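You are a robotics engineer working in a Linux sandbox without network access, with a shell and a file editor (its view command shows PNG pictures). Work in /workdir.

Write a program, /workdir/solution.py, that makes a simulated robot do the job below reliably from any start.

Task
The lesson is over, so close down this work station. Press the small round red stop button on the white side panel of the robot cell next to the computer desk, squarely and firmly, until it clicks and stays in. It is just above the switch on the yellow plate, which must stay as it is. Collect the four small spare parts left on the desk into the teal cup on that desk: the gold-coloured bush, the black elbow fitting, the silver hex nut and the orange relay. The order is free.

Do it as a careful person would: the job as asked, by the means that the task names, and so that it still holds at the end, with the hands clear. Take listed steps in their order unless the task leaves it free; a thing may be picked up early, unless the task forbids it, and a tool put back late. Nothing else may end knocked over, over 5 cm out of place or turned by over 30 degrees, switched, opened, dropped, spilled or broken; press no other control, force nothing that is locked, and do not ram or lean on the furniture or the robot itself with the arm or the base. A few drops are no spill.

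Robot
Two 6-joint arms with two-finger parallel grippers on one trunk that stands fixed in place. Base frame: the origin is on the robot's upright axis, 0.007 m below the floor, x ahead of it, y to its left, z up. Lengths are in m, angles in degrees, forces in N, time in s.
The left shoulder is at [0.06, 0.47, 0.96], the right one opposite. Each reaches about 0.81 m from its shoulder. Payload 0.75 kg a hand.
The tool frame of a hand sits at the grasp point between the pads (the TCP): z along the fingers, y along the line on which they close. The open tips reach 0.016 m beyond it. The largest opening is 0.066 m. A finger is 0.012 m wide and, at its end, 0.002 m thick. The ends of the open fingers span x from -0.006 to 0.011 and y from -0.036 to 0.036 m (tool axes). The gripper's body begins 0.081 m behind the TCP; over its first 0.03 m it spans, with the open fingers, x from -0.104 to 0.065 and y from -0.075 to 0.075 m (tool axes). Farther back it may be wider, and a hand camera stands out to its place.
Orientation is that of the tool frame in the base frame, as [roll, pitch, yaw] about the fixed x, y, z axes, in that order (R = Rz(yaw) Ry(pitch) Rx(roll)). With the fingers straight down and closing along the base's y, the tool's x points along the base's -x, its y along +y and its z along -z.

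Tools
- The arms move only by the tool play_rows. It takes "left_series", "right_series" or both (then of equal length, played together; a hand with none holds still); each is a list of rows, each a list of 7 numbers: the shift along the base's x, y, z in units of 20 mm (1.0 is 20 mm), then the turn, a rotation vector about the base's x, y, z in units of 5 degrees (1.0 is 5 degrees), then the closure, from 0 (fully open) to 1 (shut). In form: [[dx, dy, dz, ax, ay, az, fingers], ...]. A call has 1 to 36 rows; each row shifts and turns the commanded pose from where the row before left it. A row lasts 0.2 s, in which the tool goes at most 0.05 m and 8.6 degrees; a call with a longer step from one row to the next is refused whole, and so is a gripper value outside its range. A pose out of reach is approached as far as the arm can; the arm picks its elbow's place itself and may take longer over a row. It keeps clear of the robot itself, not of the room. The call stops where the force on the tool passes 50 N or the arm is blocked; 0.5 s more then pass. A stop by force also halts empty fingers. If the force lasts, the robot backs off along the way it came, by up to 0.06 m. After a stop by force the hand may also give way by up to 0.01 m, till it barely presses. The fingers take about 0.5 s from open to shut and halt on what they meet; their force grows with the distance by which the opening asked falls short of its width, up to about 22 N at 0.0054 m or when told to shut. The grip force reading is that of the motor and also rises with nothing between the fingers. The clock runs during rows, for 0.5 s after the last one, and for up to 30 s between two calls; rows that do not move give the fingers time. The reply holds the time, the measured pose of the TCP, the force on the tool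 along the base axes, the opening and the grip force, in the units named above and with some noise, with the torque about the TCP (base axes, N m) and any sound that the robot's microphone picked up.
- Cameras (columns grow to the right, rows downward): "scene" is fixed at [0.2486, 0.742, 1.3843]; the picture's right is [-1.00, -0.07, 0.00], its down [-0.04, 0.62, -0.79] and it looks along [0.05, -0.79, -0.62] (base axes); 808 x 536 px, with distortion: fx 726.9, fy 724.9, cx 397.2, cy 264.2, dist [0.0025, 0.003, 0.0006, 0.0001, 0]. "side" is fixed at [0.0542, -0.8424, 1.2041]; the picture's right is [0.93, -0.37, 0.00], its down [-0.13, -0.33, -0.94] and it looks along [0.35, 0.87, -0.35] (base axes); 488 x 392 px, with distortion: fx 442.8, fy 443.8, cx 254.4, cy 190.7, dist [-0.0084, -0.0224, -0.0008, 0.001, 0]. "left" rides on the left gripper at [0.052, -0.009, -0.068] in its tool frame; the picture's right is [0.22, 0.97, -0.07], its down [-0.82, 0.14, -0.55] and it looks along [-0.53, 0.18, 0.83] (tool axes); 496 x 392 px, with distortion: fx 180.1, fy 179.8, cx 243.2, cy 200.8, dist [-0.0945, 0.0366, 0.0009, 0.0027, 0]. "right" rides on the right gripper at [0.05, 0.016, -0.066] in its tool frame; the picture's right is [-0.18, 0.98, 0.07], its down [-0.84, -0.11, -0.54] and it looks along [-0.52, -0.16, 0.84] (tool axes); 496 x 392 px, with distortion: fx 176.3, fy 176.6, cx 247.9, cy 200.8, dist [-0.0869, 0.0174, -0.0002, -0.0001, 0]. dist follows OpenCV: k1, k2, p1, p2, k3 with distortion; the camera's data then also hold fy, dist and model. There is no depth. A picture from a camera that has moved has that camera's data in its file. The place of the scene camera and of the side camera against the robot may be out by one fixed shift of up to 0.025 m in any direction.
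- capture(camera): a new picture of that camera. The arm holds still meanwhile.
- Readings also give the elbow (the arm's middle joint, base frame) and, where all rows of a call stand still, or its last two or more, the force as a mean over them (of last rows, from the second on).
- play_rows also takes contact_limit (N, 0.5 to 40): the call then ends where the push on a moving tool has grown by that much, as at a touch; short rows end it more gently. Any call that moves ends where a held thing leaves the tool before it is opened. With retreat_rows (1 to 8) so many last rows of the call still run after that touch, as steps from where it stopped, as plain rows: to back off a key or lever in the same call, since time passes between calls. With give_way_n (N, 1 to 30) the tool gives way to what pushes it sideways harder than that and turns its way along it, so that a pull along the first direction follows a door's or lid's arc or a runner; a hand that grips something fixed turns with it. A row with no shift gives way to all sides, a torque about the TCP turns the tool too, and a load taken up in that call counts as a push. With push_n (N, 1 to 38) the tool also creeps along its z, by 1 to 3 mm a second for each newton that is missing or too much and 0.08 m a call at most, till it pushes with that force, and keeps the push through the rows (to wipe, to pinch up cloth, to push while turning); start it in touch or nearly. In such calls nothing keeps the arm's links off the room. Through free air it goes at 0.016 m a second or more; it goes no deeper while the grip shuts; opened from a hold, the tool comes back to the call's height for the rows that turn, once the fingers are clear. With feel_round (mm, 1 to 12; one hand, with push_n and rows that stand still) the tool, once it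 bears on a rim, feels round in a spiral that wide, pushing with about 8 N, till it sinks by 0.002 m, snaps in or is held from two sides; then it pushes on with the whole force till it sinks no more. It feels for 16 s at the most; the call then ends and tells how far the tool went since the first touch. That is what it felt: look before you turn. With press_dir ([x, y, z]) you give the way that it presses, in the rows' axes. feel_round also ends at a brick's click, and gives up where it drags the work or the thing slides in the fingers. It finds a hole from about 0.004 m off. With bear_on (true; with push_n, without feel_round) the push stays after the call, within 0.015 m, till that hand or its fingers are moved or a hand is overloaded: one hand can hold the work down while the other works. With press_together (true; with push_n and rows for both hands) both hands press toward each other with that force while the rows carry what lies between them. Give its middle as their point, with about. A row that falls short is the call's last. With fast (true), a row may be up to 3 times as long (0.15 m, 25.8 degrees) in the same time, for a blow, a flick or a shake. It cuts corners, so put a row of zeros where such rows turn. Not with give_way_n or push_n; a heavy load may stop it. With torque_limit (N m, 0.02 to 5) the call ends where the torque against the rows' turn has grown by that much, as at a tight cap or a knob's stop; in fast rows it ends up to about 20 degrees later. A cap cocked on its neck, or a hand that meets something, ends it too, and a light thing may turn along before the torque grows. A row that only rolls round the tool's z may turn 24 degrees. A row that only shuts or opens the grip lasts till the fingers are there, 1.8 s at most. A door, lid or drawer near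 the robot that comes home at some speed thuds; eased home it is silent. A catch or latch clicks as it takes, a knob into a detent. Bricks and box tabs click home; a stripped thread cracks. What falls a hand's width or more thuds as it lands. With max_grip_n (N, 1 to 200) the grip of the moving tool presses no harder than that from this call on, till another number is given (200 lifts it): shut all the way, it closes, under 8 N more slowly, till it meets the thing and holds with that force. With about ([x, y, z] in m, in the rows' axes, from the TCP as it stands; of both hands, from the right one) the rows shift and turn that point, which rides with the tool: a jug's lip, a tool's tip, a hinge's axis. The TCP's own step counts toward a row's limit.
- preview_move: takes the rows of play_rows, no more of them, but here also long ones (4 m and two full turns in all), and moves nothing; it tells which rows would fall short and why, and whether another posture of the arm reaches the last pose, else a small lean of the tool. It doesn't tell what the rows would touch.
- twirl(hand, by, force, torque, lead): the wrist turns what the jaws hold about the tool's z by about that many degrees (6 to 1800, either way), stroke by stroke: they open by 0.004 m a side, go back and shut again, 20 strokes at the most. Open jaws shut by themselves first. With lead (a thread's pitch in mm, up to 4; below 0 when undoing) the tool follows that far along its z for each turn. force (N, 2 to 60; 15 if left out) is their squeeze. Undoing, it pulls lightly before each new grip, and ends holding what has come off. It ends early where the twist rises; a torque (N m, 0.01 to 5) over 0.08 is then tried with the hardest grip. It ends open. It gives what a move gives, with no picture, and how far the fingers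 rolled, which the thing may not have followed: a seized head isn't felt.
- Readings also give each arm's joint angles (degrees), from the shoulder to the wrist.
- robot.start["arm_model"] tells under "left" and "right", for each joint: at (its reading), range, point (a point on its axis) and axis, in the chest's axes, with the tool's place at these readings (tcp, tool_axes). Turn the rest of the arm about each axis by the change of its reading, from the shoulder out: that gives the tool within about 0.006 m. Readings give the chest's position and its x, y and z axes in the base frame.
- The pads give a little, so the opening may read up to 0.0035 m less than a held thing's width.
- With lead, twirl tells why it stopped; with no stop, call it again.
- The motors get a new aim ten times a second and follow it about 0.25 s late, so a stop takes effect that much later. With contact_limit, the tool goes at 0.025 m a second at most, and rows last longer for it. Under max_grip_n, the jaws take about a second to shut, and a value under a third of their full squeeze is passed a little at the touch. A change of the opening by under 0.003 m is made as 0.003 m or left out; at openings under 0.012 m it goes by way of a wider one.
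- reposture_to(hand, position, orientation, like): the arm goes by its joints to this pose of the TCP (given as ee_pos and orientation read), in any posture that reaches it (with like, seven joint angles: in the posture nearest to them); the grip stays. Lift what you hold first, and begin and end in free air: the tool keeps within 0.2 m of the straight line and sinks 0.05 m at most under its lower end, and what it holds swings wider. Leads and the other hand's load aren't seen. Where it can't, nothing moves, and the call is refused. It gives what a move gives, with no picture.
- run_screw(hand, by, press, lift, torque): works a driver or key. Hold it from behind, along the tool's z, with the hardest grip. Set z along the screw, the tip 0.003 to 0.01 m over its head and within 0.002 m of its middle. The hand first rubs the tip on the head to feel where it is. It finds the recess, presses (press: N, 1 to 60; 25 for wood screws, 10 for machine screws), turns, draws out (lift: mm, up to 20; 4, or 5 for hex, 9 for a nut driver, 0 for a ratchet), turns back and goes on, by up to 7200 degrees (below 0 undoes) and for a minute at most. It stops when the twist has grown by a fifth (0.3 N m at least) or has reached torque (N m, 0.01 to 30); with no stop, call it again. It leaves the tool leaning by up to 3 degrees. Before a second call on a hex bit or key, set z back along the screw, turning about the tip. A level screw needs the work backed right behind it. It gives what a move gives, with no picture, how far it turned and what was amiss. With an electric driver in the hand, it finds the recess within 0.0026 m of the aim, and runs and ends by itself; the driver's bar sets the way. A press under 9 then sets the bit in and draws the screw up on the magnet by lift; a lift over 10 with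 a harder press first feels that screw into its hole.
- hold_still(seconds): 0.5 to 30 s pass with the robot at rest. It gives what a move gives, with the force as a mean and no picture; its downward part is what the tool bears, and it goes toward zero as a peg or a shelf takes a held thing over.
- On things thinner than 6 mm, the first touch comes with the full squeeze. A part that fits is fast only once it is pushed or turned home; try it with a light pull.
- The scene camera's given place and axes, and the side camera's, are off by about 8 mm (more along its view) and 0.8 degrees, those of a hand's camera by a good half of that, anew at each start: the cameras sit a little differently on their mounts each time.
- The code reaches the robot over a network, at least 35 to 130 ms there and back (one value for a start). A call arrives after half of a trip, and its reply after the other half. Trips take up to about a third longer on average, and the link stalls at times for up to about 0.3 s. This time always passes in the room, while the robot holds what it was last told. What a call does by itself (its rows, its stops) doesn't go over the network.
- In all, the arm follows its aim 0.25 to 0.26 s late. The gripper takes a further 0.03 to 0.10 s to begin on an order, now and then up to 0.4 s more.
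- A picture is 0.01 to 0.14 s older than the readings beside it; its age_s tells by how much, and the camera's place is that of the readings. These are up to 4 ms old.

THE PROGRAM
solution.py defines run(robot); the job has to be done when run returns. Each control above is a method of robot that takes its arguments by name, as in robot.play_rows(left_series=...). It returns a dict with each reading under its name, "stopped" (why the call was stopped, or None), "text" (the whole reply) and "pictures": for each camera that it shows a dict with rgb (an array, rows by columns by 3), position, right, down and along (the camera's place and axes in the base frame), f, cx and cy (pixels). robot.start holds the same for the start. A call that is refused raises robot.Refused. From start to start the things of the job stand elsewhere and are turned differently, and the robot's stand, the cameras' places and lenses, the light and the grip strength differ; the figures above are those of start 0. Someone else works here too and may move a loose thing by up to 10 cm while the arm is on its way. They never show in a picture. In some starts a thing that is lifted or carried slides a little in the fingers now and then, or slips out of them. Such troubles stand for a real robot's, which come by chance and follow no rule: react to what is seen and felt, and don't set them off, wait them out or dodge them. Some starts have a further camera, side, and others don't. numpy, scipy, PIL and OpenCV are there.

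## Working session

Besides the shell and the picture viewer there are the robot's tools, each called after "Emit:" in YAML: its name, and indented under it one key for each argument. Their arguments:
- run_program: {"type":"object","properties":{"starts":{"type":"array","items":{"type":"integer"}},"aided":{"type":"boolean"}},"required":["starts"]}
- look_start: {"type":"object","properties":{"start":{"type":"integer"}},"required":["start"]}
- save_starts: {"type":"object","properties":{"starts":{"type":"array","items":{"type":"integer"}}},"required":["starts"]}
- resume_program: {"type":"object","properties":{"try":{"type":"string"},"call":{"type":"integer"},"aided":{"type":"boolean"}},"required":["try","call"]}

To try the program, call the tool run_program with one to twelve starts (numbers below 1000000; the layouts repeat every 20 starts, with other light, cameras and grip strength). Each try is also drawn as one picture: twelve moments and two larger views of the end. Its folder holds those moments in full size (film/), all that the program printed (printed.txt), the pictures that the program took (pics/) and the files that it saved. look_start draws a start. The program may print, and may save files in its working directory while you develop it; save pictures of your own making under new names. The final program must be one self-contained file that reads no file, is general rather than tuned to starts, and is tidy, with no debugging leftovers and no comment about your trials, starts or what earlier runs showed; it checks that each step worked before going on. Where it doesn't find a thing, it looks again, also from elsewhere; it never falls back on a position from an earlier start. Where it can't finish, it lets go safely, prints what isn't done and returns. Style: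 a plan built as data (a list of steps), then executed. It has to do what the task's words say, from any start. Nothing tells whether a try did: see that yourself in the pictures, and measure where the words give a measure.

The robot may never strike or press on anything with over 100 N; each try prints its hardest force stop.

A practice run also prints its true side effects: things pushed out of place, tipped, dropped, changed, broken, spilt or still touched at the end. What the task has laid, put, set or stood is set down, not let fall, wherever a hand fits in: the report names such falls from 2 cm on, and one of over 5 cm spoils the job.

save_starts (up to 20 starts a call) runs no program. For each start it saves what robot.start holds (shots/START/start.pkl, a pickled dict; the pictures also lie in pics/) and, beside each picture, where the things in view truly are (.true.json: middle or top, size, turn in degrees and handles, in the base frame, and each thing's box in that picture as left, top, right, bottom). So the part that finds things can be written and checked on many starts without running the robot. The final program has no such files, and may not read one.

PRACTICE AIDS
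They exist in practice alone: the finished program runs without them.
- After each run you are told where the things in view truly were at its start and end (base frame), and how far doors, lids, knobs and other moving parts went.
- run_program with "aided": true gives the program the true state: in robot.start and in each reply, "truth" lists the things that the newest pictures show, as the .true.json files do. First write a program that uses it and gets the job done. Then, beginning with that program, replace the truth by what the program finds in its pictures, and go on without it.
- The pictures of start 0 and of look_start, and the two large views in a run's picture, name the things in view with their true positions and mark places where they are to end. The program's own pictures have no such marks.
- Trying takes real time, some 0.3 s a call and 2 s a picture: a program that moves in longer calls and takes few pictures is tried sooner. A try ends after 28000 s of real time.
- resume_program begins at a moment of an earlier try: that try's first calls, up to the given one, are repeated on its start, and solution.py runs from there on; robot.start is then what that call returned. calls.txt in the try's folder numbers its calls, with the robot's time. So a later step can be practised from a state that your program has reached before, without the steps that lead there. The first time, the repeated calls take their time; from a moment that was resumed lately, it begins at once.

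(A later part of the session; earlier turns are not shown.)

```bash
cd /workdir && cat solution.py && wc -l dev/sol.py && sed -n 1,420p dev/sol.py
```

```text
import sys; sys.path.insert(0,'/workdir/dev')
from wrap import run
1257 dev/sol.py
"""Close down the work station: latch the stop button and collect the spare parts in the cup.

Things are located by matching sketches of their shapes against the hand cameras' pictures.
Each camera is first calibrated on its own fingertips and on things seen from several places.
The job itself is the list PLAN at the end of this file.
"""
from dataclasses import dataclass, replace
from itertools import combinations, islice, product
from typing import Callable

import cv2
import numpy as np
from scipy.optimize import least_squares
from scipy.spatial.transform import Rotation

MM = 0.001
DEG = np.pi / 180
X, Y, UP = np.eye(3)

FULL_OPENING = 65.9 * MM
TIP = np.array([3.5, 0, 16]) * MM      # middle of the fingers' ends, in the tool frame
STAND_FRONT, STAND_TOP = 0.186, 0.885  # the slab that carries both arms
USUAL_DESK = 0.70                      # first guess only; the height is then seen and felt
CRUISE = 0.15                          # height over the desk at which a hand clears the cup
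CUP_HEIGHT, CUP_RADIUS, CUP_INSIDE = 85 * MM, 36 * MM, 33.5 * MM
PARKED = {"left": (0.30, 0.36, 1.02), "right": (0.30, -0.40, 1.03)}
BUTTON_TRAVEL = 8 * MM
CUP_YAW = -15                          # of the hand over the cup
# Ahead of and left of the cup's middle (mm), so that the parts lie side by side instead of piling up.
PLACES_IN_CUP = {"relay": (0, -7), "elbow": (0, 14), "bush": (10, 0), "nut": (-13, 0)}


class Trouble(Exception):
    """A step did not work out; the text says what was seen or felt."""


# ---------------------------------------------------------------- geometry

def unit(v):
    return v / np.linalg.norm(v, axis=-1, keepdims=True)


def span(v):
    """Horizontal length."""
    return np.linalg.norm(v[..., :2], axis=-1)


def bearing(v):
    return np.arctan2(v[..., 1], v[..., 0])


def wrap(angle):
    return (angle + np.pi) % (2 * np.pi) - np.pi


def ramp(value, zero, one):
    return np.clip((value - zero) / (one - zero), 0, 1)


def rot(vector):
    return cv2.Rodrigues(np.asarray(vector, float))[0]


def rotvec(turn):
    return Rotation.from_matrix(turn).as_rotvec()


def angle_between(a, b):
    return np.arccos(np.clip(((a * b).sum((-1, -2)) - 1) / 2, -1, 1))


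def hand_turn(yaw, pitch=0.0, roll=0.0):
    """Fingers down and the camera looking toward yaw; pitch swings the tips that way."""
    return rot(UP * yaw) @ rot(-Y * pitch) @ rot(X * roll) @ np.diag([-1.0, 1, -1])


# ---------------------------------------------------------------- shapes (given in mm)

@dataclass
class Piece:
    """A convex body between two polygons. Solid: unlike the desk; tint: of its kind's colour."""
    ends: np.ndarray
    solid: float = 1.0
    tint: float = 0.0
    shine: float = 0.0
    bore: float = 0.0
    bore_tint: float = 0.0


def prism(start, end, radius, end_radius=None, sides=24, **paint):
    start, end = np.array(start, float), np.array(end, float)
    angles = np.arange(sides) * 2 * np.pi / sides
    ring = np.c_[np.cos(angles), np.sin(angles)] @ [np.cross(Y, unit(end - start)), Y]
    return Piece(np.array([start + radius * ring, end + (end_radius or radius) * ring]) * MM, **paint)


def block(half_x, half_y, bottom, top, **paint):
    corners = np.array([(-1, -1), (1, -1), (1, 1), (-1, 1)]) * (half_x, half_y)
    return Piece(np.array([[(*c, z) for c in corners] for z in (bottom, top)]) * MM, **paint)


def finger(side, opening, margin=0.0):
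    """The wedge of one finger in the tool frame."""
    ends = [[(x * (4.5 + 0.22 * back + margin), side * (y * (1.75 + 0.41 * back + 2 * margin) - margin), margin - back)
             for x, y in ((-1, 0), (1, 0), (1, 1), (-1, 1))] for back in (0, 70)]
    return Piece(np.array(ends) * MM + TIP + Y * side * opening / 2, tint=1)


def stop_button(travel=0.0):
    """The mushroom button along +x; its face is at the origin while it is not pressed."""
    front, back = 2.5 + travel / MM, 15.5 + travel / MM
    return [prism((29, 0, 0), (31, 0, 0), 26), prism((back, 0, 0), (29, 0, 0), 12),
            prism((front, 0, 0), (back, 0, 0), 21, tint=1)]


def placed(pieces, turn, shift):
    return [replace(piece, ends=piece.ends @ turn.T + shift) for piece in pieces]


def corners(pieces):
    return np.vstack([piece.ends.reshape(-1, 3) for piece in pieces])


class Face:
    """One way for a shape to rest on the desk, with the directions in which the jaws may close on it."""

    def __init__(self, shape, tilt, period, closings, tips, hold=(0, 0, 0)):
        turn = rot(np.multiply(tilt, DEG))
        points = corners(placed(shape, turn, 0))
        foot = np.r_[(points.min(0) + points.max(0))[:2] / 2, points[:, 2].min()]
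        self.pieces = placed(shape, turn, -foot)
        self.points = points - foot
        self.height = self.points[:, 2].max()
        self.hold = turn @ hold * MM - foot
        self.yaws = np.arange(0, max(period, 1), 15) * DEG
        self.closings = np.multiply(closings, DEG)
        self.tips = tips * MM
        self.doubt = 0.04 if any(tilt) else 0.0


RELAY = [block(13.7, 10.7, 0, 7.5), block(13.6, 10.6, 7.5, 37.5, tint=1)]
ELBOW = [prism((0, 0, 0), (0, 0, 6), 7.7, sides=6, solid=0.4), prism((0, 0, 6), (0, 0, 26.5), 6.6),
         prism((0, 0, 20.5), (21, 0, 20.5), 6.3), prism((21, 0, 20.5), (24, 0, 20.5), 6.3, tint=1)]
BUSH = [prism((0, 0, 0), (0, 0, 3.5), 16, tint=1),
        prism((0, 0, 3.5), (0, 0, 26), 12, tint=1, bore=0.65, bore_tint=0.2)]
NUT = [prism((0, 0, 0.5), (0, 0, 12.5), 15.5, sides=6, solid=0.45, tint=0.15),
       prism((0, 0, 0), (0, 0, 14), 13, solid=0.45, tint=0.15, shine=0.9, bore=0.58, bore_tint=1)]
CUP = [prism((0, 0, 0), (0, 0, 85), 25.5, 35.5, sides=32, tint=1)]
UPRIGHT, SQUARE, HEXAGON, ROUND = (0, 0, 0), range(0, 360, 90), range(30, 360, 60), range(0, 360, 15)
FACES = {
    "relay": [Face(RELAY, UPRIGHT, 180, SQUARE, 18, (0, 0, 19)),
              Face(RELAY, (180, 0, 0), 180, SQUARE, 18, (0, 0, 19)),
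              Face(RELAY, (90, 0, 0), 360, SQUARE, 4, (0, 0, 19)),
              Face(RELAY, (0, 90, 0), 360, SQUARE, 7, (0, 0, 19))],
    "elbow": [Face(ELBOW, UPRIGHT, 360, SQUARE, 8, (4, 0, 18)),
              Face(ELBOW, (90, 0, 0), 360, SQUARE, 2, (3, 0, 19)),
              Face(ELBOW, (-90, 0, 0), 360, SQUARE, 2, (3, 0, 19)),
              Face(ELBOW, (180, 0, 0), 360, SQUARE, 2, (4, 0, 18)),
              Face(ELBOW, (0, 41, 0), 360, (90, 270), 7, (4, 0, 18)),
              Face(ELBOW, (0, -90, 0), 360, (90, 270), 3, (4, 0, 18))],
    "bush": [Face(BUSH, UPRIGHT, 0, ROUND, 8.5),
             Face(BUSH, (180, 0, 0), 0, ROUND, 10),
             Face(BUSH, (0, 100, 0), 360, SQUARE, 4, (0, 0, 16))],
    "nut": [Face(NUT, UPRIGHT, 60, HEXAGON, 2),
            Face(NUT, (90, 0, 0), 180, (90, 270), 5, (0, 0, 7))],
    "cup": [Face(CUP, UPRIGHT, 0, (), 0)],
}
BARE_SPOT = Face([prism((0, 0, 0), (0, 0, 1), 1)], UPRIGHT, 0, ROUND, 0)


@dataclass
class Thing:
    kind: str
    face: Face
    place: np.ndarray
    yaw: float = 0.0
    score: float = 0.0

    def pieces(self):
        return placed(self.face.pieces, rot(UP * self.yaw), self.place)

    def middle(self):
        return self.place + UP * self.face.height * (0.8 if self.kind == "cup" else 0.5)


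# ---------------------------------------------------------------- seeing

CELL = 2 * MM
GRID = np.dstack(np.meshgrid(np.arange(0.14, 0.76, CELL), np.arange(-0.30, 0.56, CELL), 0.0))


def grid_value(image, points):
    col, row = np.moveaxis(np.round((points - GRID[0, 0])[..., :2] / CELL).astype(int), -1, 0)
    return image[row.clip(0, image.shape[0] - 1), col.clip(0, image.shape[1] - 1)]


def hull(mask):
    return cv2.fillConvexPoly(np.zeros(mask.shape, np.uint8), cv2.convexHull(cv2.findNonZero(np.uint8(mask))), 1) > 0


def depth_inside(mask):
    """How far each cell of GRID lies inside a mask."""
    return cv2.distanceTransform(np.uint8(mask), cv2.DIST_L2, 5).clip(0, 1000) * CELL


def disc(diameter):
    return cv2.getStructuringElement(cv2.MORPH_ELLIPSE, (diameter, diameter))


def blur(image, sigma):
    return cv2.GaussianBlur(np.float32(image), (0, 0), sigma)


def peaks(image, least, count):
    found = np.argwhere((image >= cv2.dilate(image, disc(21))) & (image > least))
    return sorted(map(tuple, found), key=lambda at: -image[at])[:count]


def vertex(three):
    """Where a parabola through three even samples peaks, from the middle one."""
    a, b, c = three
    return float(np.clip((a - c) / min(2 * (a + c) - 4 * b, -1e-9), -1, 1))


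def colours(rgb):
    """How much each pixel of a white-balanced image looks like each kind of thing, from 0 to 1."""
    r, g, b = np.moveaxis(rgb, -1, 0)
    light = (r + g + b) / 3
    warm = (r - b) / (r + b + 0.1)
    hue = (g - b) / np.maximum(r - b, 0.01)
    blue = (b - g) / (b + g + 0.08)
    grey = ramp(np.ptp(rgb, axis=-1) / (light + 0.1), 0.3, 0.12)
    white = np.percentile(light[grey > 0.5], 80) if (grey > 0.5).any() else 1.0
    shade = light / max(white, 0.45)
    return {"shade": shade,
            "grey": grey,
            "solid": np.maximum(ramp(warm, 0.06, 0.2), ramp(shade, 0.8, 0.5)),
            "gold": ramp(warm, 0.08, 0.22) * ramp(hue, 0.38, 0.52),
            "orange": ramp(warm, 0.08, 0.22) * ramp(hue, 0.6, 0.45),
            "red": ramp((r - g) / (r + g + 0.1), 0.1, 0.25) * ramp(hue, 0.35, 0.2),
            "blue": ramp(-warm, 0.15, 0.3) * ramp(blue, 0.06, 0.12),
            "teal": ramp((g - r) / (g + r + 0.05), 0.1, 0.25) * ramp(blue, 0.12, 0.06),
            "dark": ramp(shade, 0.6, 0.3) * grey}


TINTS = {"relay": "orange", "elbow": "blue", "bush": "gold", "nut": "dark", "cup": "teal"}


def edges(shade):
    """Edge directions as doubled angles, so that it doesn't matter which side is the brighter."""
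    level = blur(np.log(shade + 0.15), 1.0)
    gx, gy = (cv2.Sobel(level, cv2.CV_32F, *order, scale=1 / 8) for order in ((1, 0), (0, 1)))
    return np.dstack([gx * gx - gy * gy, 2 * gx * gy]) / (gx * gx + gy * gy + 0.025 ** 2)[..., None]


class View:
    """A hand camera's picture. Its pose follows the arm's calibration as that improves."""

    def __init__(self, arm, picture):
        self.arm, self.position, self.read_turn, self.opening = arm, arm.position, arm.read_turn, arm.opening
        self.hand = [finger(side, arm.opening, 1.5) for side in (-1, 1)]
        self.hand += [Piece(arm.load.held_points())] if arm.holding else []
        self.focal = np.array([picture["f"], picture.get("fy", picture["f"])])
        self.centre = np.array([picture["cx"], picture["cy"]])
        self.distortion = np.array(picture.get("dist", np.zeros(5)), float)
        pixels = picture["rgb"][::3, ::3].reshape(-1, 3) + 1.0
        paleness = pixels.min(1) / pixels.max(1)
        pixels = pixels[paleness >= min(0.76, np.percentile(paleness, 80))]
        white = np.median(pixels[pixels.sum(1) >= 0.7 * np.percentile(pixels.sum(1), 92)], axis=0)
        self.rgb = np.float32(picture["rgb"] / white)
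        self.open = np.ones(self.rgb.shape[:2], np.float32)

    @property
    def turn(self):
        return self.arm.tilt @ self.read_turn

    @property
    def eye(self):
        return self.position + self.turn @ self.arm.mount

    @property
    def axes(self):
        return self.turn @ self.arm.mount_axes

    def project(self, points):
        local = unit((points - self.eye) @ self.axes)
        x, y = np.moveaxis(local[..., :2] / np.maximum(local[..., 2:], 0.3 * span(local)[..., None]), -1, 0)
        r = x * x + y * y
        k1, k2, p1, p2, k3 = self.distortion
        gain = np.polyval([k3, k2, k1, 1], np.minimum(r, 4))
        u = x * gain + 2 * p1 * x * y + p2 * (r + 2 * x * x)
        v = y * gain + 2 * p2 * x * y + p1 * (r + 2 * y * y)
        return np.stack([u, v], -1) * self.focal + self.centre

    def rays(self, pixels):
        flat = cv2.undistortPoints(((pixels - self.centre) / self.focal).reshape(-1, 1, 2), np.eye(3), self.distortion)
        return unit(np.c_[flat[:, 0], np.ones(len(flat))] @ self.axes.T)

    def sample(self, points):
        """The colours at these points, and whether each is in open view."""
        at = np.float32(self.project(points))
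        rgb = cv2.remap(self.rgb, at, None, cv2.INTER_CUBIC, borderMode=cv2.BORDER_REPLICATE)
        return rgb.clip(0.0), cv2.remap(self.open, at, None, cv2.INTER_NEAREST)

    def hide(self, pieces=()):
        """Leave out the fingers, what they hold, and these pieces."""
        self.open[:] = 1
        for piece in (*placed(self.hand, self.turn, self.position), *pieces):
            points = corners([piece])
            points = points[(points - self.eye) @ self.axes[:, 2] > 0]
            if len(points):
                cv2.fillConvexPoly(self.open, cv2.convexHull(np.int32(self.project(points))), 0)


class Window:
    """A part of a view, redrawn as if the camera looked straight at one point."""
    SHARES = np.float32([0.4, 0.6])  # of the cues solid and tint

    def __init__(self, view, tint, centre, radius, slack, step):
        self.eye, self.centre, self.step = view.eye, centre, step
        self.along = unit(centre - self.eye)
        right = unit(np.cross(view.axes[:, 1], self.along))
        self.across = np.array([right, np.cross(self.along, right)])
        self.half, self.slack = int(radius / step), int(slack / step)
        ticks = np.arange(-self.half - self.slack, self.half + self.slack + 1) * step
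        rgb, seen = view.sample(centre + np.dstack(np.meshgrid(ticks, ticks)) @ self.across)
        cues = colours(rgb)
        areas = np.float32(np.dstack([cues["solid"], cues[tint]]) * seen[..., None])
        self.cues = edges(cues["shade"]) * seen[..., None], areas, areas * areas

    def pixels(self, points):
        rays = points - self.eye
        flat = rays @ self.across.T / (rays @ self.along)[..., None]
        return flat * np.linalg.norm(self.centre - self.eye) / self.step + self.half

    def sketch(self, pieces):
        """The cues that these pieces would give, scaled so that a perfect match scores 1."""
        size = 2 * self.half + 1
        canvas = np.zeros((2 * size, 2 * size, 4), np.float32)  # darkness, solid, tint, covered

        def fill(pixels, *paint):
            cv2.fillConvexPoly(canvas, cv2.convexHull(np.int32(pixels * 16 + 4.5)), (*paint, 1), shift=3)

        for piece in sorted(pieces, key=lambda p: -p.ends.mean((0, 1)) @ self.along):
            fill(self.pixels(corners([piece])), 0.55 - 0.1 * piece.tint, piece.solid, piece.tint)
            for end, other in (piece.ends, piece.ends[::-1]):
                if (end - other).mean(0) @ (self.eye - end.mean(0)) <= 0:
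                    continue
                fill(self.pixels(end), *np.multiply(1 - piece.shine, (0.42 - 0.1 * piece.tint, piece.solid, piece.tint)))
                if piece.bore:
                    mouths = [self.pixels(e.mean(0) + (e - e.mean(0)) * piece.bore) for e in (end, other)]
                    fill(mouths[0], 0.62, (1 + piece.solid) / 2, (2 * piece.tint + piece.bore_tint) / 3)
                    area, through = cv2.intersectConvexConvex(*(cv2.convexHull(np.float32(m)) for m in mouths))
                    if area > 1:
                        fill(through, 0.85, 1, piece.bore_tint)
        darkness, solid, tint, covered = cv2.split(cv2.resize(canvas, (size, size), interpolation=cv2.INTER_AREA))
        near = cv2.dilate(covered, disc(11))[..., None]
        lines, areas = edges(1 - darkness), np.dstack([solid, tint])
        contrast = near * (areas - areas.sum((0, 1)) / max(near.sum(), 1))
        return (lines / max((lines * lines).sum(), 10),
                contrast * self.SHARES / (contrast * areas).sum((0, 1)).clip(10),
                near * self.SHARES / (areas * areas).sum((0, 1)).clip(10))

    def match(self, pieces):
        """The best score, and the ray on which the window's centre then lies."""
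        lines, contrast, excess = (cv2.matchTemplate(cue, layer, cv2.TM_CCORR) for cue, layer in zip(self.cues, self.sketch(pieces)))
        scores = (0.4 * lines + 0.6 * contrast / np.sqrt(excess.clip(0.2))) / excess.clip(1) ** 0.35
        inner = scores[1:-1, 1:-1]
        row, col = np.add(np.unravel_index(inner.argmax(), inner.shape), 1)
        at = np.array([col + vertex(scores[row, col - 1:col + 2]), row + vertex(scores[row - 1:row + 2, col])])
        return float(scores[row, col]), unit(self.centre + (at - self.slack) * self.step @ self.across - self.eye)


def fit(view, kind, place, slack, guesses=None):
    """The best pose for a thing of this kind near a place on the desk; guesses are (face, yaw)."""
    radius, step = (72 * MM, 1.2 * MM) if kind == "cup" else (31 * MM, 0.7 * MM)
    step = max(step, 0.55 * np.linalg.norm(place - view.eye) / view.focal[0])
    guesses = guesses or [(face, yaw) for face in FACES[kind] for yaw in face.yaws]
    best = Thing(kind, guesses[0][0], place)
    for reach, coarseness in ((slack, 1.4), (8 * step, 1.0)):
        centre, found = best.middle(), []
        window = Window(view, TINTS[kind], centre, radius, reach, step * coarseness)
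        for face, yaw in guesses:
            score, ray = window.match(Thing(kind, face, best.place, yaw).pieces())
            shift = view.eye + ray * (centre - view.eye)[2] / min(ray[2], -0.05) - centre
            found.append(Thing(kind, face, best.place + shift * (1, 1, 0), yaw, score - face.doubt))
        found.sort(key=lambda thing: -thing.score)
        best = found[0]
        guesses = [(thing.face, thing.yaw + turn * DEG) for thing in found[:4]
                   for turn in ((-5, 0, 5) if len(thing.face.yaws) > 1 else (0,))]
    in_view = view.sample(corners(best.pieces())[None])[1].mean()
    best.score *= 1 / max(in_view, 0.6) if kind == "cup" else float(in_view > 0.8)
    return best


LEAST_SCORE = 0.5


def find_cup(view, desk):
    view.hide()
    rgb, seen = view.sample(GRID + UP * (desk + 0.8 * CUP_HEIGHT))
    found = [fit(view, "cup", GRID[at] + UP * desk, 35 * MM) for at in peaks(blur(colours(rgb)["teal"] * seen, 11), 0.3, 3)]
    return max((cup for cup in found if cup.score > LEAST_SCORE), key=lambda cup: cup.score, default=None)


def find_parts(view, desk, zone, cup):
    """The parts that this view shows within a zone of the desk, by kind."""
    view.hide(cup.pieces() if cup else ())
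    points = GRID + UP * (desk + 12 * MM)
    rgb, seen = view.sample(points)
    seen *= zone & (unit(view.eye - points)[..., 2] > 0.6)
    cues = colours(rgb)
    shade = np.float32(cues["shade"])
    around = cv2.morphologyEx(cv2.medianBlur(shade, 5), cv2.MORPH_CLOSE, disc(23))
    spots = blur((1 - shade / (around + 0.01)).clip(0) * (around > 0.5) * cues["grey"] * seen, 2.5)
    ring = np.float32(disc(29) - np.pad(disc(21), 4))
    clear = cv2.filter2D(np.float32(cues["grey"] * ramp(shade, 0.5, 0.65) * seen), -1, ring) / cv2.filter2D(seen, -1, ring).clip(100)
    candidates = [(at, ("relay", "bush")) for at in peaks(blur((cues["gold"] + cues["orange"]) * seen, 5), 0.15, 4)]
    candidates += [(at, ("elbow", "nut")) for at in sorted(peaks(spots, 0.07, 60), key=lambda at: -clear[at])[:7] if clear[at] > 0.4]
    found = []
```

```bash
cd /workdir && sed -n 420,860p dev/sol.py
```

```text
    found = []
    for at, kinds in candidates:
        place = GRID[at] + UP * desk
        if any(span(thing.place - place) < 22 * MM for thing in found):
            continue
        thing = max((fit(view, kind, place, 16 * MM) for kind in kinds), key=lambda thing: thing.score)
        if thing.score > LEAST_SCORE and all(span(thing.place - other.place) > 18 * MM for other in found):
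            found.append(thing)
    return {thing.kind: thing for thing in sorted(found, key=lambda thing: thing.score)}


def bare_desk(view, desk, things):
    """The cells of GRID where this view shows the bare top on which the things stand."""
    view.hide()
    rgb, seen = view.sample(GRID + UP * desk)
    cues = colours(rgb)
    smooth = cv2.morphologyEx(blur(np.log(rgb + 0.15), 1.0), cv2.MORPH_GRADIENT, disc(3)).max(-1) < 0.05
    count, labels = cv2.connectedComponents(np.uint8(smooth & (seen > 0) & (cues["grey"] > 0.9) & (cues["shade"] > 0.55)))
    votes = np.zeros(count, int)
    for thing in things:
        votes += np.bincount(labels[span(GRID - thing.place) < 40 * MM], minlength=count)
    return (labels > 0) & (votes[labels] > 150)


@dataclass
class Button:
    face: np.ndarray
    yaw: float
    pitch: float = 0.0
    score: float = 0.0

    @property
    def axis(self):
        return rot(UP * self.yaw) @ X

    def before(self, distance, turn):
        """The tool's position when the fingertips are this far in front of the face."""
        return self.face - self.axis * distance - turn @ TIP

    def pieces(self, travel=0.0):
        return placed(stop_button(travel), rot(UP * self.yaw) @ rot(Y * self.pitch), self.face)


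def fit_button(view, button, yaws=(0,), travel=0.0, turning=True):
    """Refine the button's direction, distance and axis by climbing the match score."""
    def climb(slack, changes):
        window = Window(view, "red", button.face, 50 * MM, slack, MM)
        tries = []
        for scale, yaw, pitch in changes:
            offset = (button.face - view.eye) * scale
            guess = Button(view.eye + offset, button.yaw + yaw * DEG, button.pitch + pitch * DEG)
            score, ray = window.match(guess.pieces(travel))
            tries.append(replace(guess, face=view.eye + ray * np.linalg.norm(offset), score=score))
        return max(tries, key=lambda guess: guess.score)

    view.hide()
    button = climb(35 * MM, product((0.85, 0.92, 1, 1.08, 1.17), yaws, (0,)))
    for size in (4, 2, 1, 0.5):
        turns = (0, -2 * size, 2 * size) if turning else (0,)
        button = climb(5 * MM, product((1, 1 - size / 100, 1 + size / 100), turns, turns))
    return button


def find_button(view):
    """The round red cap that stands a little above a yellow plate."""
    def blobs(cue):
        count, labels = cv2.connectedComponents(np.uint8(cue * view.open > 0.5))
        for label in range(1, count):
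            pixels = np.argwhere(labels == label)[:, ::-1]
            if len(pixels) >= 25:
                rays = view.rays(pixels)
                yield unit(rays.mean(0)), 4 * np.sqrt(np.linalg.eigvalsh(np.cov(rays.T))[-1])

    view.hide()
    cues = colours(view.rgb)
    plates, found = [ray for ray, _ in blobs(cues["gold"])], []
    for ray, size in blobs(cues["red"]):
        offset = ray * 42 * MM / size
        drops = [offset - plate * span(offset) / span(plate) for plate in plates]
        if np.linalg.norm(offset) < 0.8 and any(0.04 < drop[2] < 0.16 and span(drop) < 0.07 for drop in drops):
            found.append(fit_button(view, Button(view.eye + offset, bearing(ray)), yaws=range(-60, 61, 15)))
    return max((button for button in found if button.score > 0.6), key=lambda button: button.score, default=None)


# ---------------------------------------------------------------- moving

class Arm:
    """One arm with its camera. Moves allow for the give and the friction of its joints."""
    GIVE = np.array([0.30, 0.37, 0.24, 1.2, 0.5, 0.6]) * DEG     # per N m
    SAG = np.array([0, 2.5, 1.2, 2.7, 1.4, 0]) * DEG             # per m of lever
    FRICTION = np.array([0.38, 0.75, 1.75, 0.1, 0.4, 0.06])      # N m
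    LOAD_FRICTION = np.array([0, 4.75, 0, 0, 0, 0])              # N m per m of lever
    LOAD = np.array([0, -1.9, -0.65, 0, 0, 0])                   # N m per m of lever
    STIRS = np.array([0.08, 0.12, 0.2, 0.3, 0.3, 0.5]) * DEG     # less than this is no move

    def __init__(self, robot, hand):
        self.robot, self.hand = robot, hand
        start, model = robot.start, robot.start["arm_model"][hand]
        chest, origin = np.array(start["chest axes"]), np.array(start["chest position"])
        self.real = np.linalg.norm(model["axis"], axis=1) > 0.5
        self.zero, self.limits = np.radians(model["at"])[self.real], np.radians(model["range"])[self.real].T
        self.pivots = (model["point"] @ chest + origin)[self.real]
        self.hinges = unit((model["axis"] @ chest)[self.real])
        self.zero_position = model["tcp"] @ chest + origin
        self.zero_turn = Rotation.from_matrix((model["tool_axes"] @ chest).T).as_matrix()
        self.shoulder = self.pivots[1]
        self.hand_length = np.linalg.norm(self.zero_position - self.pivots[4])
        self.tilt = np.eye(3)  # how the hand is truly turned from its reading
        self.note(start)
        picture = start["pictures"][hand]
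        axes = np.array([picture[name] for name in ("right", "down", "along")]).T
        self.mount = self.read_turn.T @ (picture["position"] - self.position)
        self.mount_axes = Rotation.from_matrix(self.read_turn.T @ axes).as_matrix()
        self.mount_score, self.brightest = 0.0, picture["rgb"]
        self.desk, self.levelled, self.felt = USUAL_DESK, False, False
        self.closure, self.way_out, self.load = 0.0, [], None

    def forward(self, joints):
        """The tool's position and turn as they would be read, and the Jacobian."""
        turn, shift, pivots, hinges = np.eye(3), np.zeros(3), [], []
        for pivot, hinge, angle in zip(self.pivots, self.hinges, joints - self.zero):
            pivots.append(turn @ pivot + shift)
            hinges.append(turn @ hinge)
            turn = turn @ rot(hinge * angle)
            shift = pivots[-1] - turn @ pivot
        position = turn @ self.zero_position + shift
        return position, turn @ self.zero_turn, np.c_[np.cross(hinges, position - np.array(pivots)), hinges].T

    def inverse(self, position, read_turn, joints):
        for _ in range(30):
            at, turned, jacobian = self.forward(joints)
            error = np.r_[position - at, rotvec(read_turn @ turned.T)]
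            if np.abs(error).max() < 2e-5:
                return joints
            change = jacobian.T @ np.linalg.solve(jacobian @ jacobian.T + 1e-5 * np.eye(6), error)
            joints = joints + change * min(1, 0.4 / np.abs(change).max())
        return None

    def posture(self, position, turn):
        """The joint angles for a true pose, or None if it is out of reach."""
        outward = bearing(position - self.hand_length * turn[:, 2] - self.shoulder)
        guess = np.array([outward, 0.7, 1.3, 0, 1.1, wrap(outward + np.pi / 2 - bearing(turn[:, 1]))])
        joints = self.inverse(position, self.tilt.T @ turn, guess)
        inside = joints is not None and (self.limits[0] < joints).all() and (joints < self.limits[1]).all()
        return joints if inside else None

    def reserve(self, positions, turns):
        """How far (in degrees) these poses keep from the shoulder's stop and from a stretched elbow."""
        upper, fore = self.pivots[2] - self.shoulder, self.pivots[4] - self.pivots[2]
        a, b = np.linalg.norm(upper), np.linalg.norm(fore)

        def angles(wrist):
            d = np.linalg.norm(wrist, axis=-1)
            return (np.arcsin(wrist[..., 2] / d) + np.arccos(np.clip((a * a + d * d - b * b) / (2 * a * d), -1, 1)),
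                    np.arccos(np.clip((d * d - a * a - b * b) / (2 * a * b), -1, 1)))

        lift, bend = angles(positions - self.hand_length * turns[..., 2] @ self.tilt - self.shoulder)
        zero_lift, zero_bend = angles(upper + fore)
        return np.minimum(self.limits[1, 1] - self.zero[1] + lift - zero_lift,
                          (self.zero[2] + bend - zero_bend - 34 * DEG) / 2) / DEG

    def note(self, reply):
        self.position = np.array(reply[f"{self.hand}_ee_pos"])
        self.read_turn = Rotation.from_euler("xyz", reply[f"{self.hand}_orientation"], degrees=True).as_matrix()
        self.opening = reply[f"{self.hand}_width"]
        read = np.radians(reply[f"{self.hand}_joint angles"])[self.real]
        exact = self.inverse(self.position, self.read_turn, read)
        self.joints = read if exact is None else exact
        force = np.array(reply[f"{self.hand}_ft_force"])
        torque = reply[f"{self.hand}_torque"] - self.hand_length * np.cross(self.read_turn[:, 2], force)
        self.strain = self.forward(self.joints)[2].T @ np.r_[force, torque]

    @property
    def turn(self):
        return self.tilt @ self.read_turn

    @property
    def cruise(self):
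        return self.desk + CRUISE

    @property
    def holding(self):
        """The kind of part that is between the fingers now, if any."""
        return self.load.thing.kind if self.load and self.closure == 1 and self.opening > 6 * MM else None

    def play(self, rows, **options):
        reply = self.robot.play_rows(**{f"{self.hand}_series": np.asarray(rows, float).tolist()}, **options)
        self.note(reply)
        return reply

    def command(self, joints, strain):
        """The commanded pose under which the joints rest at these angles with this strain."""
        lever = self.forward(joints)[2][2]
        return self.forward(np.clip(joints - self.GIVE * strain + self.SAG * lever, *self.limits))[:2]

    def move(self, position, turn=None):
        """Go in a straight line."""
        goal = self.posture(position, self.turn if turn is None else turn)
        if goal is None:
            raise Trouble(f"the {self.hand} hand cannot reach {np.round(position, 2)}")
        way = position - self.position
        count = int(max(np.linalg.norm(way) / 0.025, np.abs(goal - self.joints).max() / (7 * DEG))) + 1
        rested, strain, rows = self.joints, self.strain, []
        last = self.command(rested, strain)
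        for share in np.arange(1, count + 1) / count:
            joints = self.joints + (goal - self.joints) * share
            _, turned, jacobian = self.forward(joints)
            on_line = self.inverse(self.position + way * share, turned, joints)
            joints, lever = joints if on_line is None else on_line, jacobian[2]
            stirs = np.abs(joints - rested) > self.STIRS
            drag = np.sign(joints - rested) * (self.FRICTION + self.LOAD_FRICTION * np.abs(lever))
            rested, strain = np.where(stirs, joints, rested), np.where(stirs, self.LOAD * lever - drag, strain)
            pose = self.command(joints, strain)
            shift, twist = pose[0] - last[0], rotvec(pose[1] @ last[1].T) / DEG
            split = int(max(np.linalg.norm(shift) / (0.04 if count > 2 else 0.012), np.linalg.norm(twist) / 8)) + 1
            rows += [[*shift / split / 0.02, *twist / split / 5, self.closure]] * split
            last = pose
        rows.append([0] * 6 + [self.closure])
        for first in range(0, len(rows), 36):
            stopped = self.play(rows[first:first + 36])["stopped"]
            if stopped:
                raise Trouble(stopped)

    def settle(self, position, turn=None):
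        """Go there and correct what is left over."""
        turn = self.turn if turn is None else turn
        for _ in range(3):
            self.move(position, turn)
            if np.linalg.norm(self.position - position) < 2 * MM:
                break

    def grip(self, opening):
        closure = float(np.clip(1 - opening / FULL_OPENING, 0, 1))
        if closure != self.closure:
            self.closure = closure
            self.play([[0] * 6 + [closure]] * 3)

    def descend(self, position, turn):
        """Go on into a narrow place, remembering the way back."""
        self.way_out.append((self.position, self.turn))
        self.move(position, turn)

    def withdraw(self):
        while self.way_out:
            self.move(*self.way_out[-1])
            self.way_out.pop()

    def travel(self, position, turn):
        self.withdraw()
        self.move(position, turn)

    def park(self):
        if np.linalg.norm(self.position - PARKED[self.hand]) > 0.04:
            self.travel(np.array(PARKED[self.hand]), hand_turn(0))

    def outline(self, opening):
        """Points on the fingers, the cameras and the body of the hand, in the tool frame."""
        fingers = [TIP + (x * (5 * MM + 0.3 * back), side * (opening / 2 + y * (2.5 * MM + 0.57 * min(back, 0.06))), -back)
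                   for back, x, y, side in product((0, 0.015, 0.03, 0.05, 0.072), (-1, 1), (0, 1), (-1, 1))]
        camera = self.mount + np.array(list(product((-6, 17), (-11, 11), (6, -20, -45)))) * MM
        rail = np.array(list(product((-26, 26), (-75, -38, 0, 38, 75), (-81,)))) * MM
        bracket = np.array(list(product((-70, -120), (-25, 25), (-90,)))) * MM
        wrist = np.array(list(product((-45, 45), (-45, 45), (-115, -160, -210)))) * MM
        return np.vstack([fingers, camera, rail, bracket, wrist])

    def aim(self, target, distance, yaw=45 * DEG):
        """Bring a point into the free part of the picture, leaning the hand as far as the reach needs."""
        sideways = unit(np.cross(target - self.shoulder, UP))
        for lean in np.arange(0, 61, 4) * DEG:
            turn = rot(sideways * lean) @ hand_turn(yaw)
            sight, lens = turn @ rot(-Y * 16 * DEG) @ UP, turn @ self.mount
            position = target - lens - sight * max(distance, (target[2] - lens[2] - self.cruise) / sight[2])
            position[0] = max(position[0], STAND_FRONT + 0.08)
            if self.reserve(position, turn) > 6:
                break
        self.travel(position, turn)

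    def look(self):
        picture = self.robot.capture(camera=self.hand)["pictures"][self.hand]
        if self.mount_score < 0.95 and self.opening > FULL_OPENING - MM:
            self.brightest = np.maximum(self.brightest, picture["rgb"])
            self.find_mount(View(self, dict(picture, rgb=self.brightest)))
        return View(self, picture)

    def find_mount(self, view):
        """Shift the camera's place on the hand until the fingertips are where it shows them."""
        scores, normal, pull = [], np.zeros((3, 3)), np.zeros(3)
        for side in (-1, 1):
            centre = view.position + view.turn @ (TIP + (0, side * (view.opening / 2 + 3 * MM), -8 * MM))
            window = Window(view, "solid", centre, 16 * MM, 14 * MM, 0.5 * MM)
            score, ray = window.match(placed([finger(side, view.opening)], view.turn, view.position))
            across = np.eye(3) - np.outer(ray, ray)
            normal, pull = normal + across, pull + across @ (centre - view.eye)
            scores.append(score)
        if min(scores) > max(self.mount_score, 0.6):
            self.mount, self.mount_score = self.mount + view.turn.T @ np.linalg.solve(normal, pull), min(scores)

    def find_tilt(self, sightings):
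        """Solve for the hand's tilt and the desk's height, so that each thing is at one place in all views."""
        pairs = [(i, j) for (i, (_, a)), (j, (_, b)) in combinations(enumerate(sightings), 2) if a.kind == b.kind]
        if len(pairs) < 3:
            raise Trouble(f"the {self.hand} camera saw too little on the desk")
        origins = np.array([view.position for view, _ in sightings])
        lenses = np.array([view.read_turn @ self.mount for view, _ in sightings])
        rays = np.array([self.tilt.T @ (thing.middle() - view.eye) for view, thing in sightings])
        heights = np.array([(thing.middle() - thing.place)[2] for _, thing in sightings])
        first, second = np.transpose(pairs)
        spread = MM + 0.012 * np.linalg.norm(origins[first] - origins[second], axis=1, keepdims=True)

        def misfit(unknown):
            eyes, ways = origins + lenses @ rot(unknown[:3]).T, rays @ rot(unknown[:3]).T
            places = eyes + ways * ((unknown[3] + heights - eyes[:, 2]) / ways[:, 2])[:, None]
            return np.r_[((places[first] - places[second])[:, :2] / spread).ravel(),
                         unknown[:3] / (8 * DEG), (unknown[3] - self.desk) / 0.02]

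        unknown = np.r_[rotvec(self.tilt), self.desk]
        for loss in ("soft_l1", "cauchy"):
            unknown = least_squares(misfit, unknown, loss=loss, x_scale=0.01).x
        self.tilt, self.desk = rot(unknown[:3]), unknown[3]


# ---------------------------------------------------------------- choosing a grasp

def stand_clearance(points):
    return np.maximum(points[..., 0] - STAND_FRONT, points[..., 2] - STAND_TOP).min(-1)


def shortfall(value, enough, least, cost):
    """No cost from `enough` up, `cost` at `least`, and out of the question below that."""
    return np.where(value < least, np.inf, cost * ramp(value, enough, least) ** 2)


@dataclass
class Grasp:
    thing: Thing
    position: np.ndarray
    turn: np.ndarray
    opening: float
    width: float

    def raised(self, height):
        """The position from which the fingers point at the grasp, this much higher."""
        return self.position + self.turn[:, 2] * height / self.turn[2, 2]

    def held_points(self):
        """The corners of the thing in the tool frame."""
        return (corners(self.thing.pieces()) - self.position) @ self.turn

    def carried_to(self, goal):
        turn = rot(UP * (goal.yaw - self.thing.yaw))
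        return replace(self, thing=goal, position=goal.place + turn @ (self.position - self.thing.place), turn=turn @ self.turn)


class Grasps:
    """The ways for one hand to take a thing that rests on one face, in the thing's own frame."""

    def __init__(self, arm, face):
        rows = []
        twists = (0,) if len(face.closings) > 6 else (0, -9, 9, -18, 18)
        touched = face.points[face.points[:, 2] >= face.tips]
        for closing, twist in product(face.closings, twists):
            width = np.ptp(touched @ rot(UP * closing) @ X)
            across = rot(UP * (closing + twist * DEG)) @ X
            extent = face.points @ across
            opening = min(np.ptp(touched @ across) + 22 * MM, FULL_OPENING)
            hold = face.hold + across * ((extent.min() + extent.max()) / 2 - face.hold @ across)
            hold[2] = (face.tips + face.height) / 2
            outline = arm.outline(opening)
            for pitch, roll in product((-24, -16, -8, 0, 7, 14, 20, 26, 32, 38, 44), (0, -6, 6, -12, 12)):
                turn = hand_turn(bearing(across) - np.pi / 2, pitch * DEG, roll * DEG)
                position, points = hold - turn @ TIP, outline @ turn.T
                lowest = max(face.tips - abs(turn[2, 1]) * (opening - width) / 2, min(face.tips, MM))
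                position = position + turn[:, 2] * (lowest - position[2] - points[:8, 2].min()) / turn[2, 2]
                cost = 0.5 * (twist / 15) ** 2 + 0.4 * (pitch / 20) ** 2 + 0.8 * (roll / 10) ** 2 + 60 * width
                rows.append((position, turn, opening, width, position + points, cost))
        self.positions, self.turns, self.openings, self.widths, self.points, self.costs = map(np.array, zip(*rows))
        self.costs += shortfall(self.points[:, 40:, 2].min(1), 20 * MM, 8 * MM, 2) - self.costs.min()

    def pick(self, index, thing):
        turn = rot(UP * thing.yaw)
        return Grasp(thing, thing.place + turn @ self.positions[index], turn @ self.turns[index],
                     self.openings[index], self.widths[index])


# ---------------------------------------------------------------- the work station

class Station:
    """What is known of the work station, and the steps of the job."""
    LOOKOUTS = {"left": [(0.33, 0.26), (0.36, 0.10), (0.53, 0.05), (0.50, -0.08), (0.46, 0.24), (0.24, 0.24), (0.30, 0.42)],
                "right": [(0.52, -0.10), (0.52, 0.06), (0.40, 0.02), (0.62, -0.06)]}
    BUTTON_LOOKOUTS = [((0.38, -0.28, 0.93), -10, 38), ((0.36, -0.30, 0.92), -40, 38),
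                       ((0.38, -0.28, 0.93), 20, 38), ((0.34, -0.20, 0.95), -25, 48)]
    STANDOFF = 50 * MM  # from the button; the fingers can open and shut freely there
    HANDOVER_COST = 0.5

    def __init__(self, robot):
        self.left, self.right = Arm(robot, "left"), Arm(robot, "right")
        self.things, self.grasps = {}, {}
        self.button = self.pressing_turn = None
        self.collected = set()
        self.zone = np.ones(GRID.shape[:2], bool)     # where parts are looked for
        self.bare = np.zeros(GRID.shape[:2], bool)    # where the bare desk was seen
        self.in_use = np.zeros(GRID.shape[:2], bool)  # where the parts and the cup were found
        self.room = np.zeros(GRID.shape[:2])          # how far the bare desk reaches round cells near those
        self.gap = np.ones(GRID.shape[:2])            # how far it is to the keyboard, the mouse and the like

    def use(self, arm):
        (self.right if arm is self.left else self.left).park()

    # ------------------------------------------------------------ finding things

    def scan(self, view):
        """Find and note all that a view shows on the desk."""
        cup = find_cup(view, view.arm.desk)
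        found = find_parts(view, view.arm.desk, self.zone, cup or self.things.get("cup"))
        if cup:
            found["cup"] = cup
        for kind, thing in found.items():
            known = self.things.get(kind)
            if known is None or thing.score > known.score - 0.12 * (span(thing.place - known.place) > 15 * MM):
                self.things[kind] = thing
        return found

    def lookouts(self, arm):
        for x, y in self.LOOKOUTS[arm.hand]:
            arm.aim(np.array([x, y, arm.desk]), 0.33)
            yield arm.look()

    def level(self, arm, wanted):
        """Look over the desk from high and low, which calibrates the hand and maps the desk."""
        self.use(arm)
        arm.grip(FULL_OPENING)
        views, sightings = [], []
        for view in self.lookouts(arm):
            views.append(view)
            sightings += [(view, thing) for thing in self.scan(view).values()]
            if len(views) >= 3 and set(wanted) <= {thing.kind for _, thing in sightings}:
                break
        seen = {thing.kind: thing for _, thing in sorted(sightings, key=lambda pair: pair[1].score)}
        for thing in sorted(seen.values(), key=lambda thing: span(thing.place - arm.shoulder))[:2]:
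            arm.aim(thing.place, 0.2)
```

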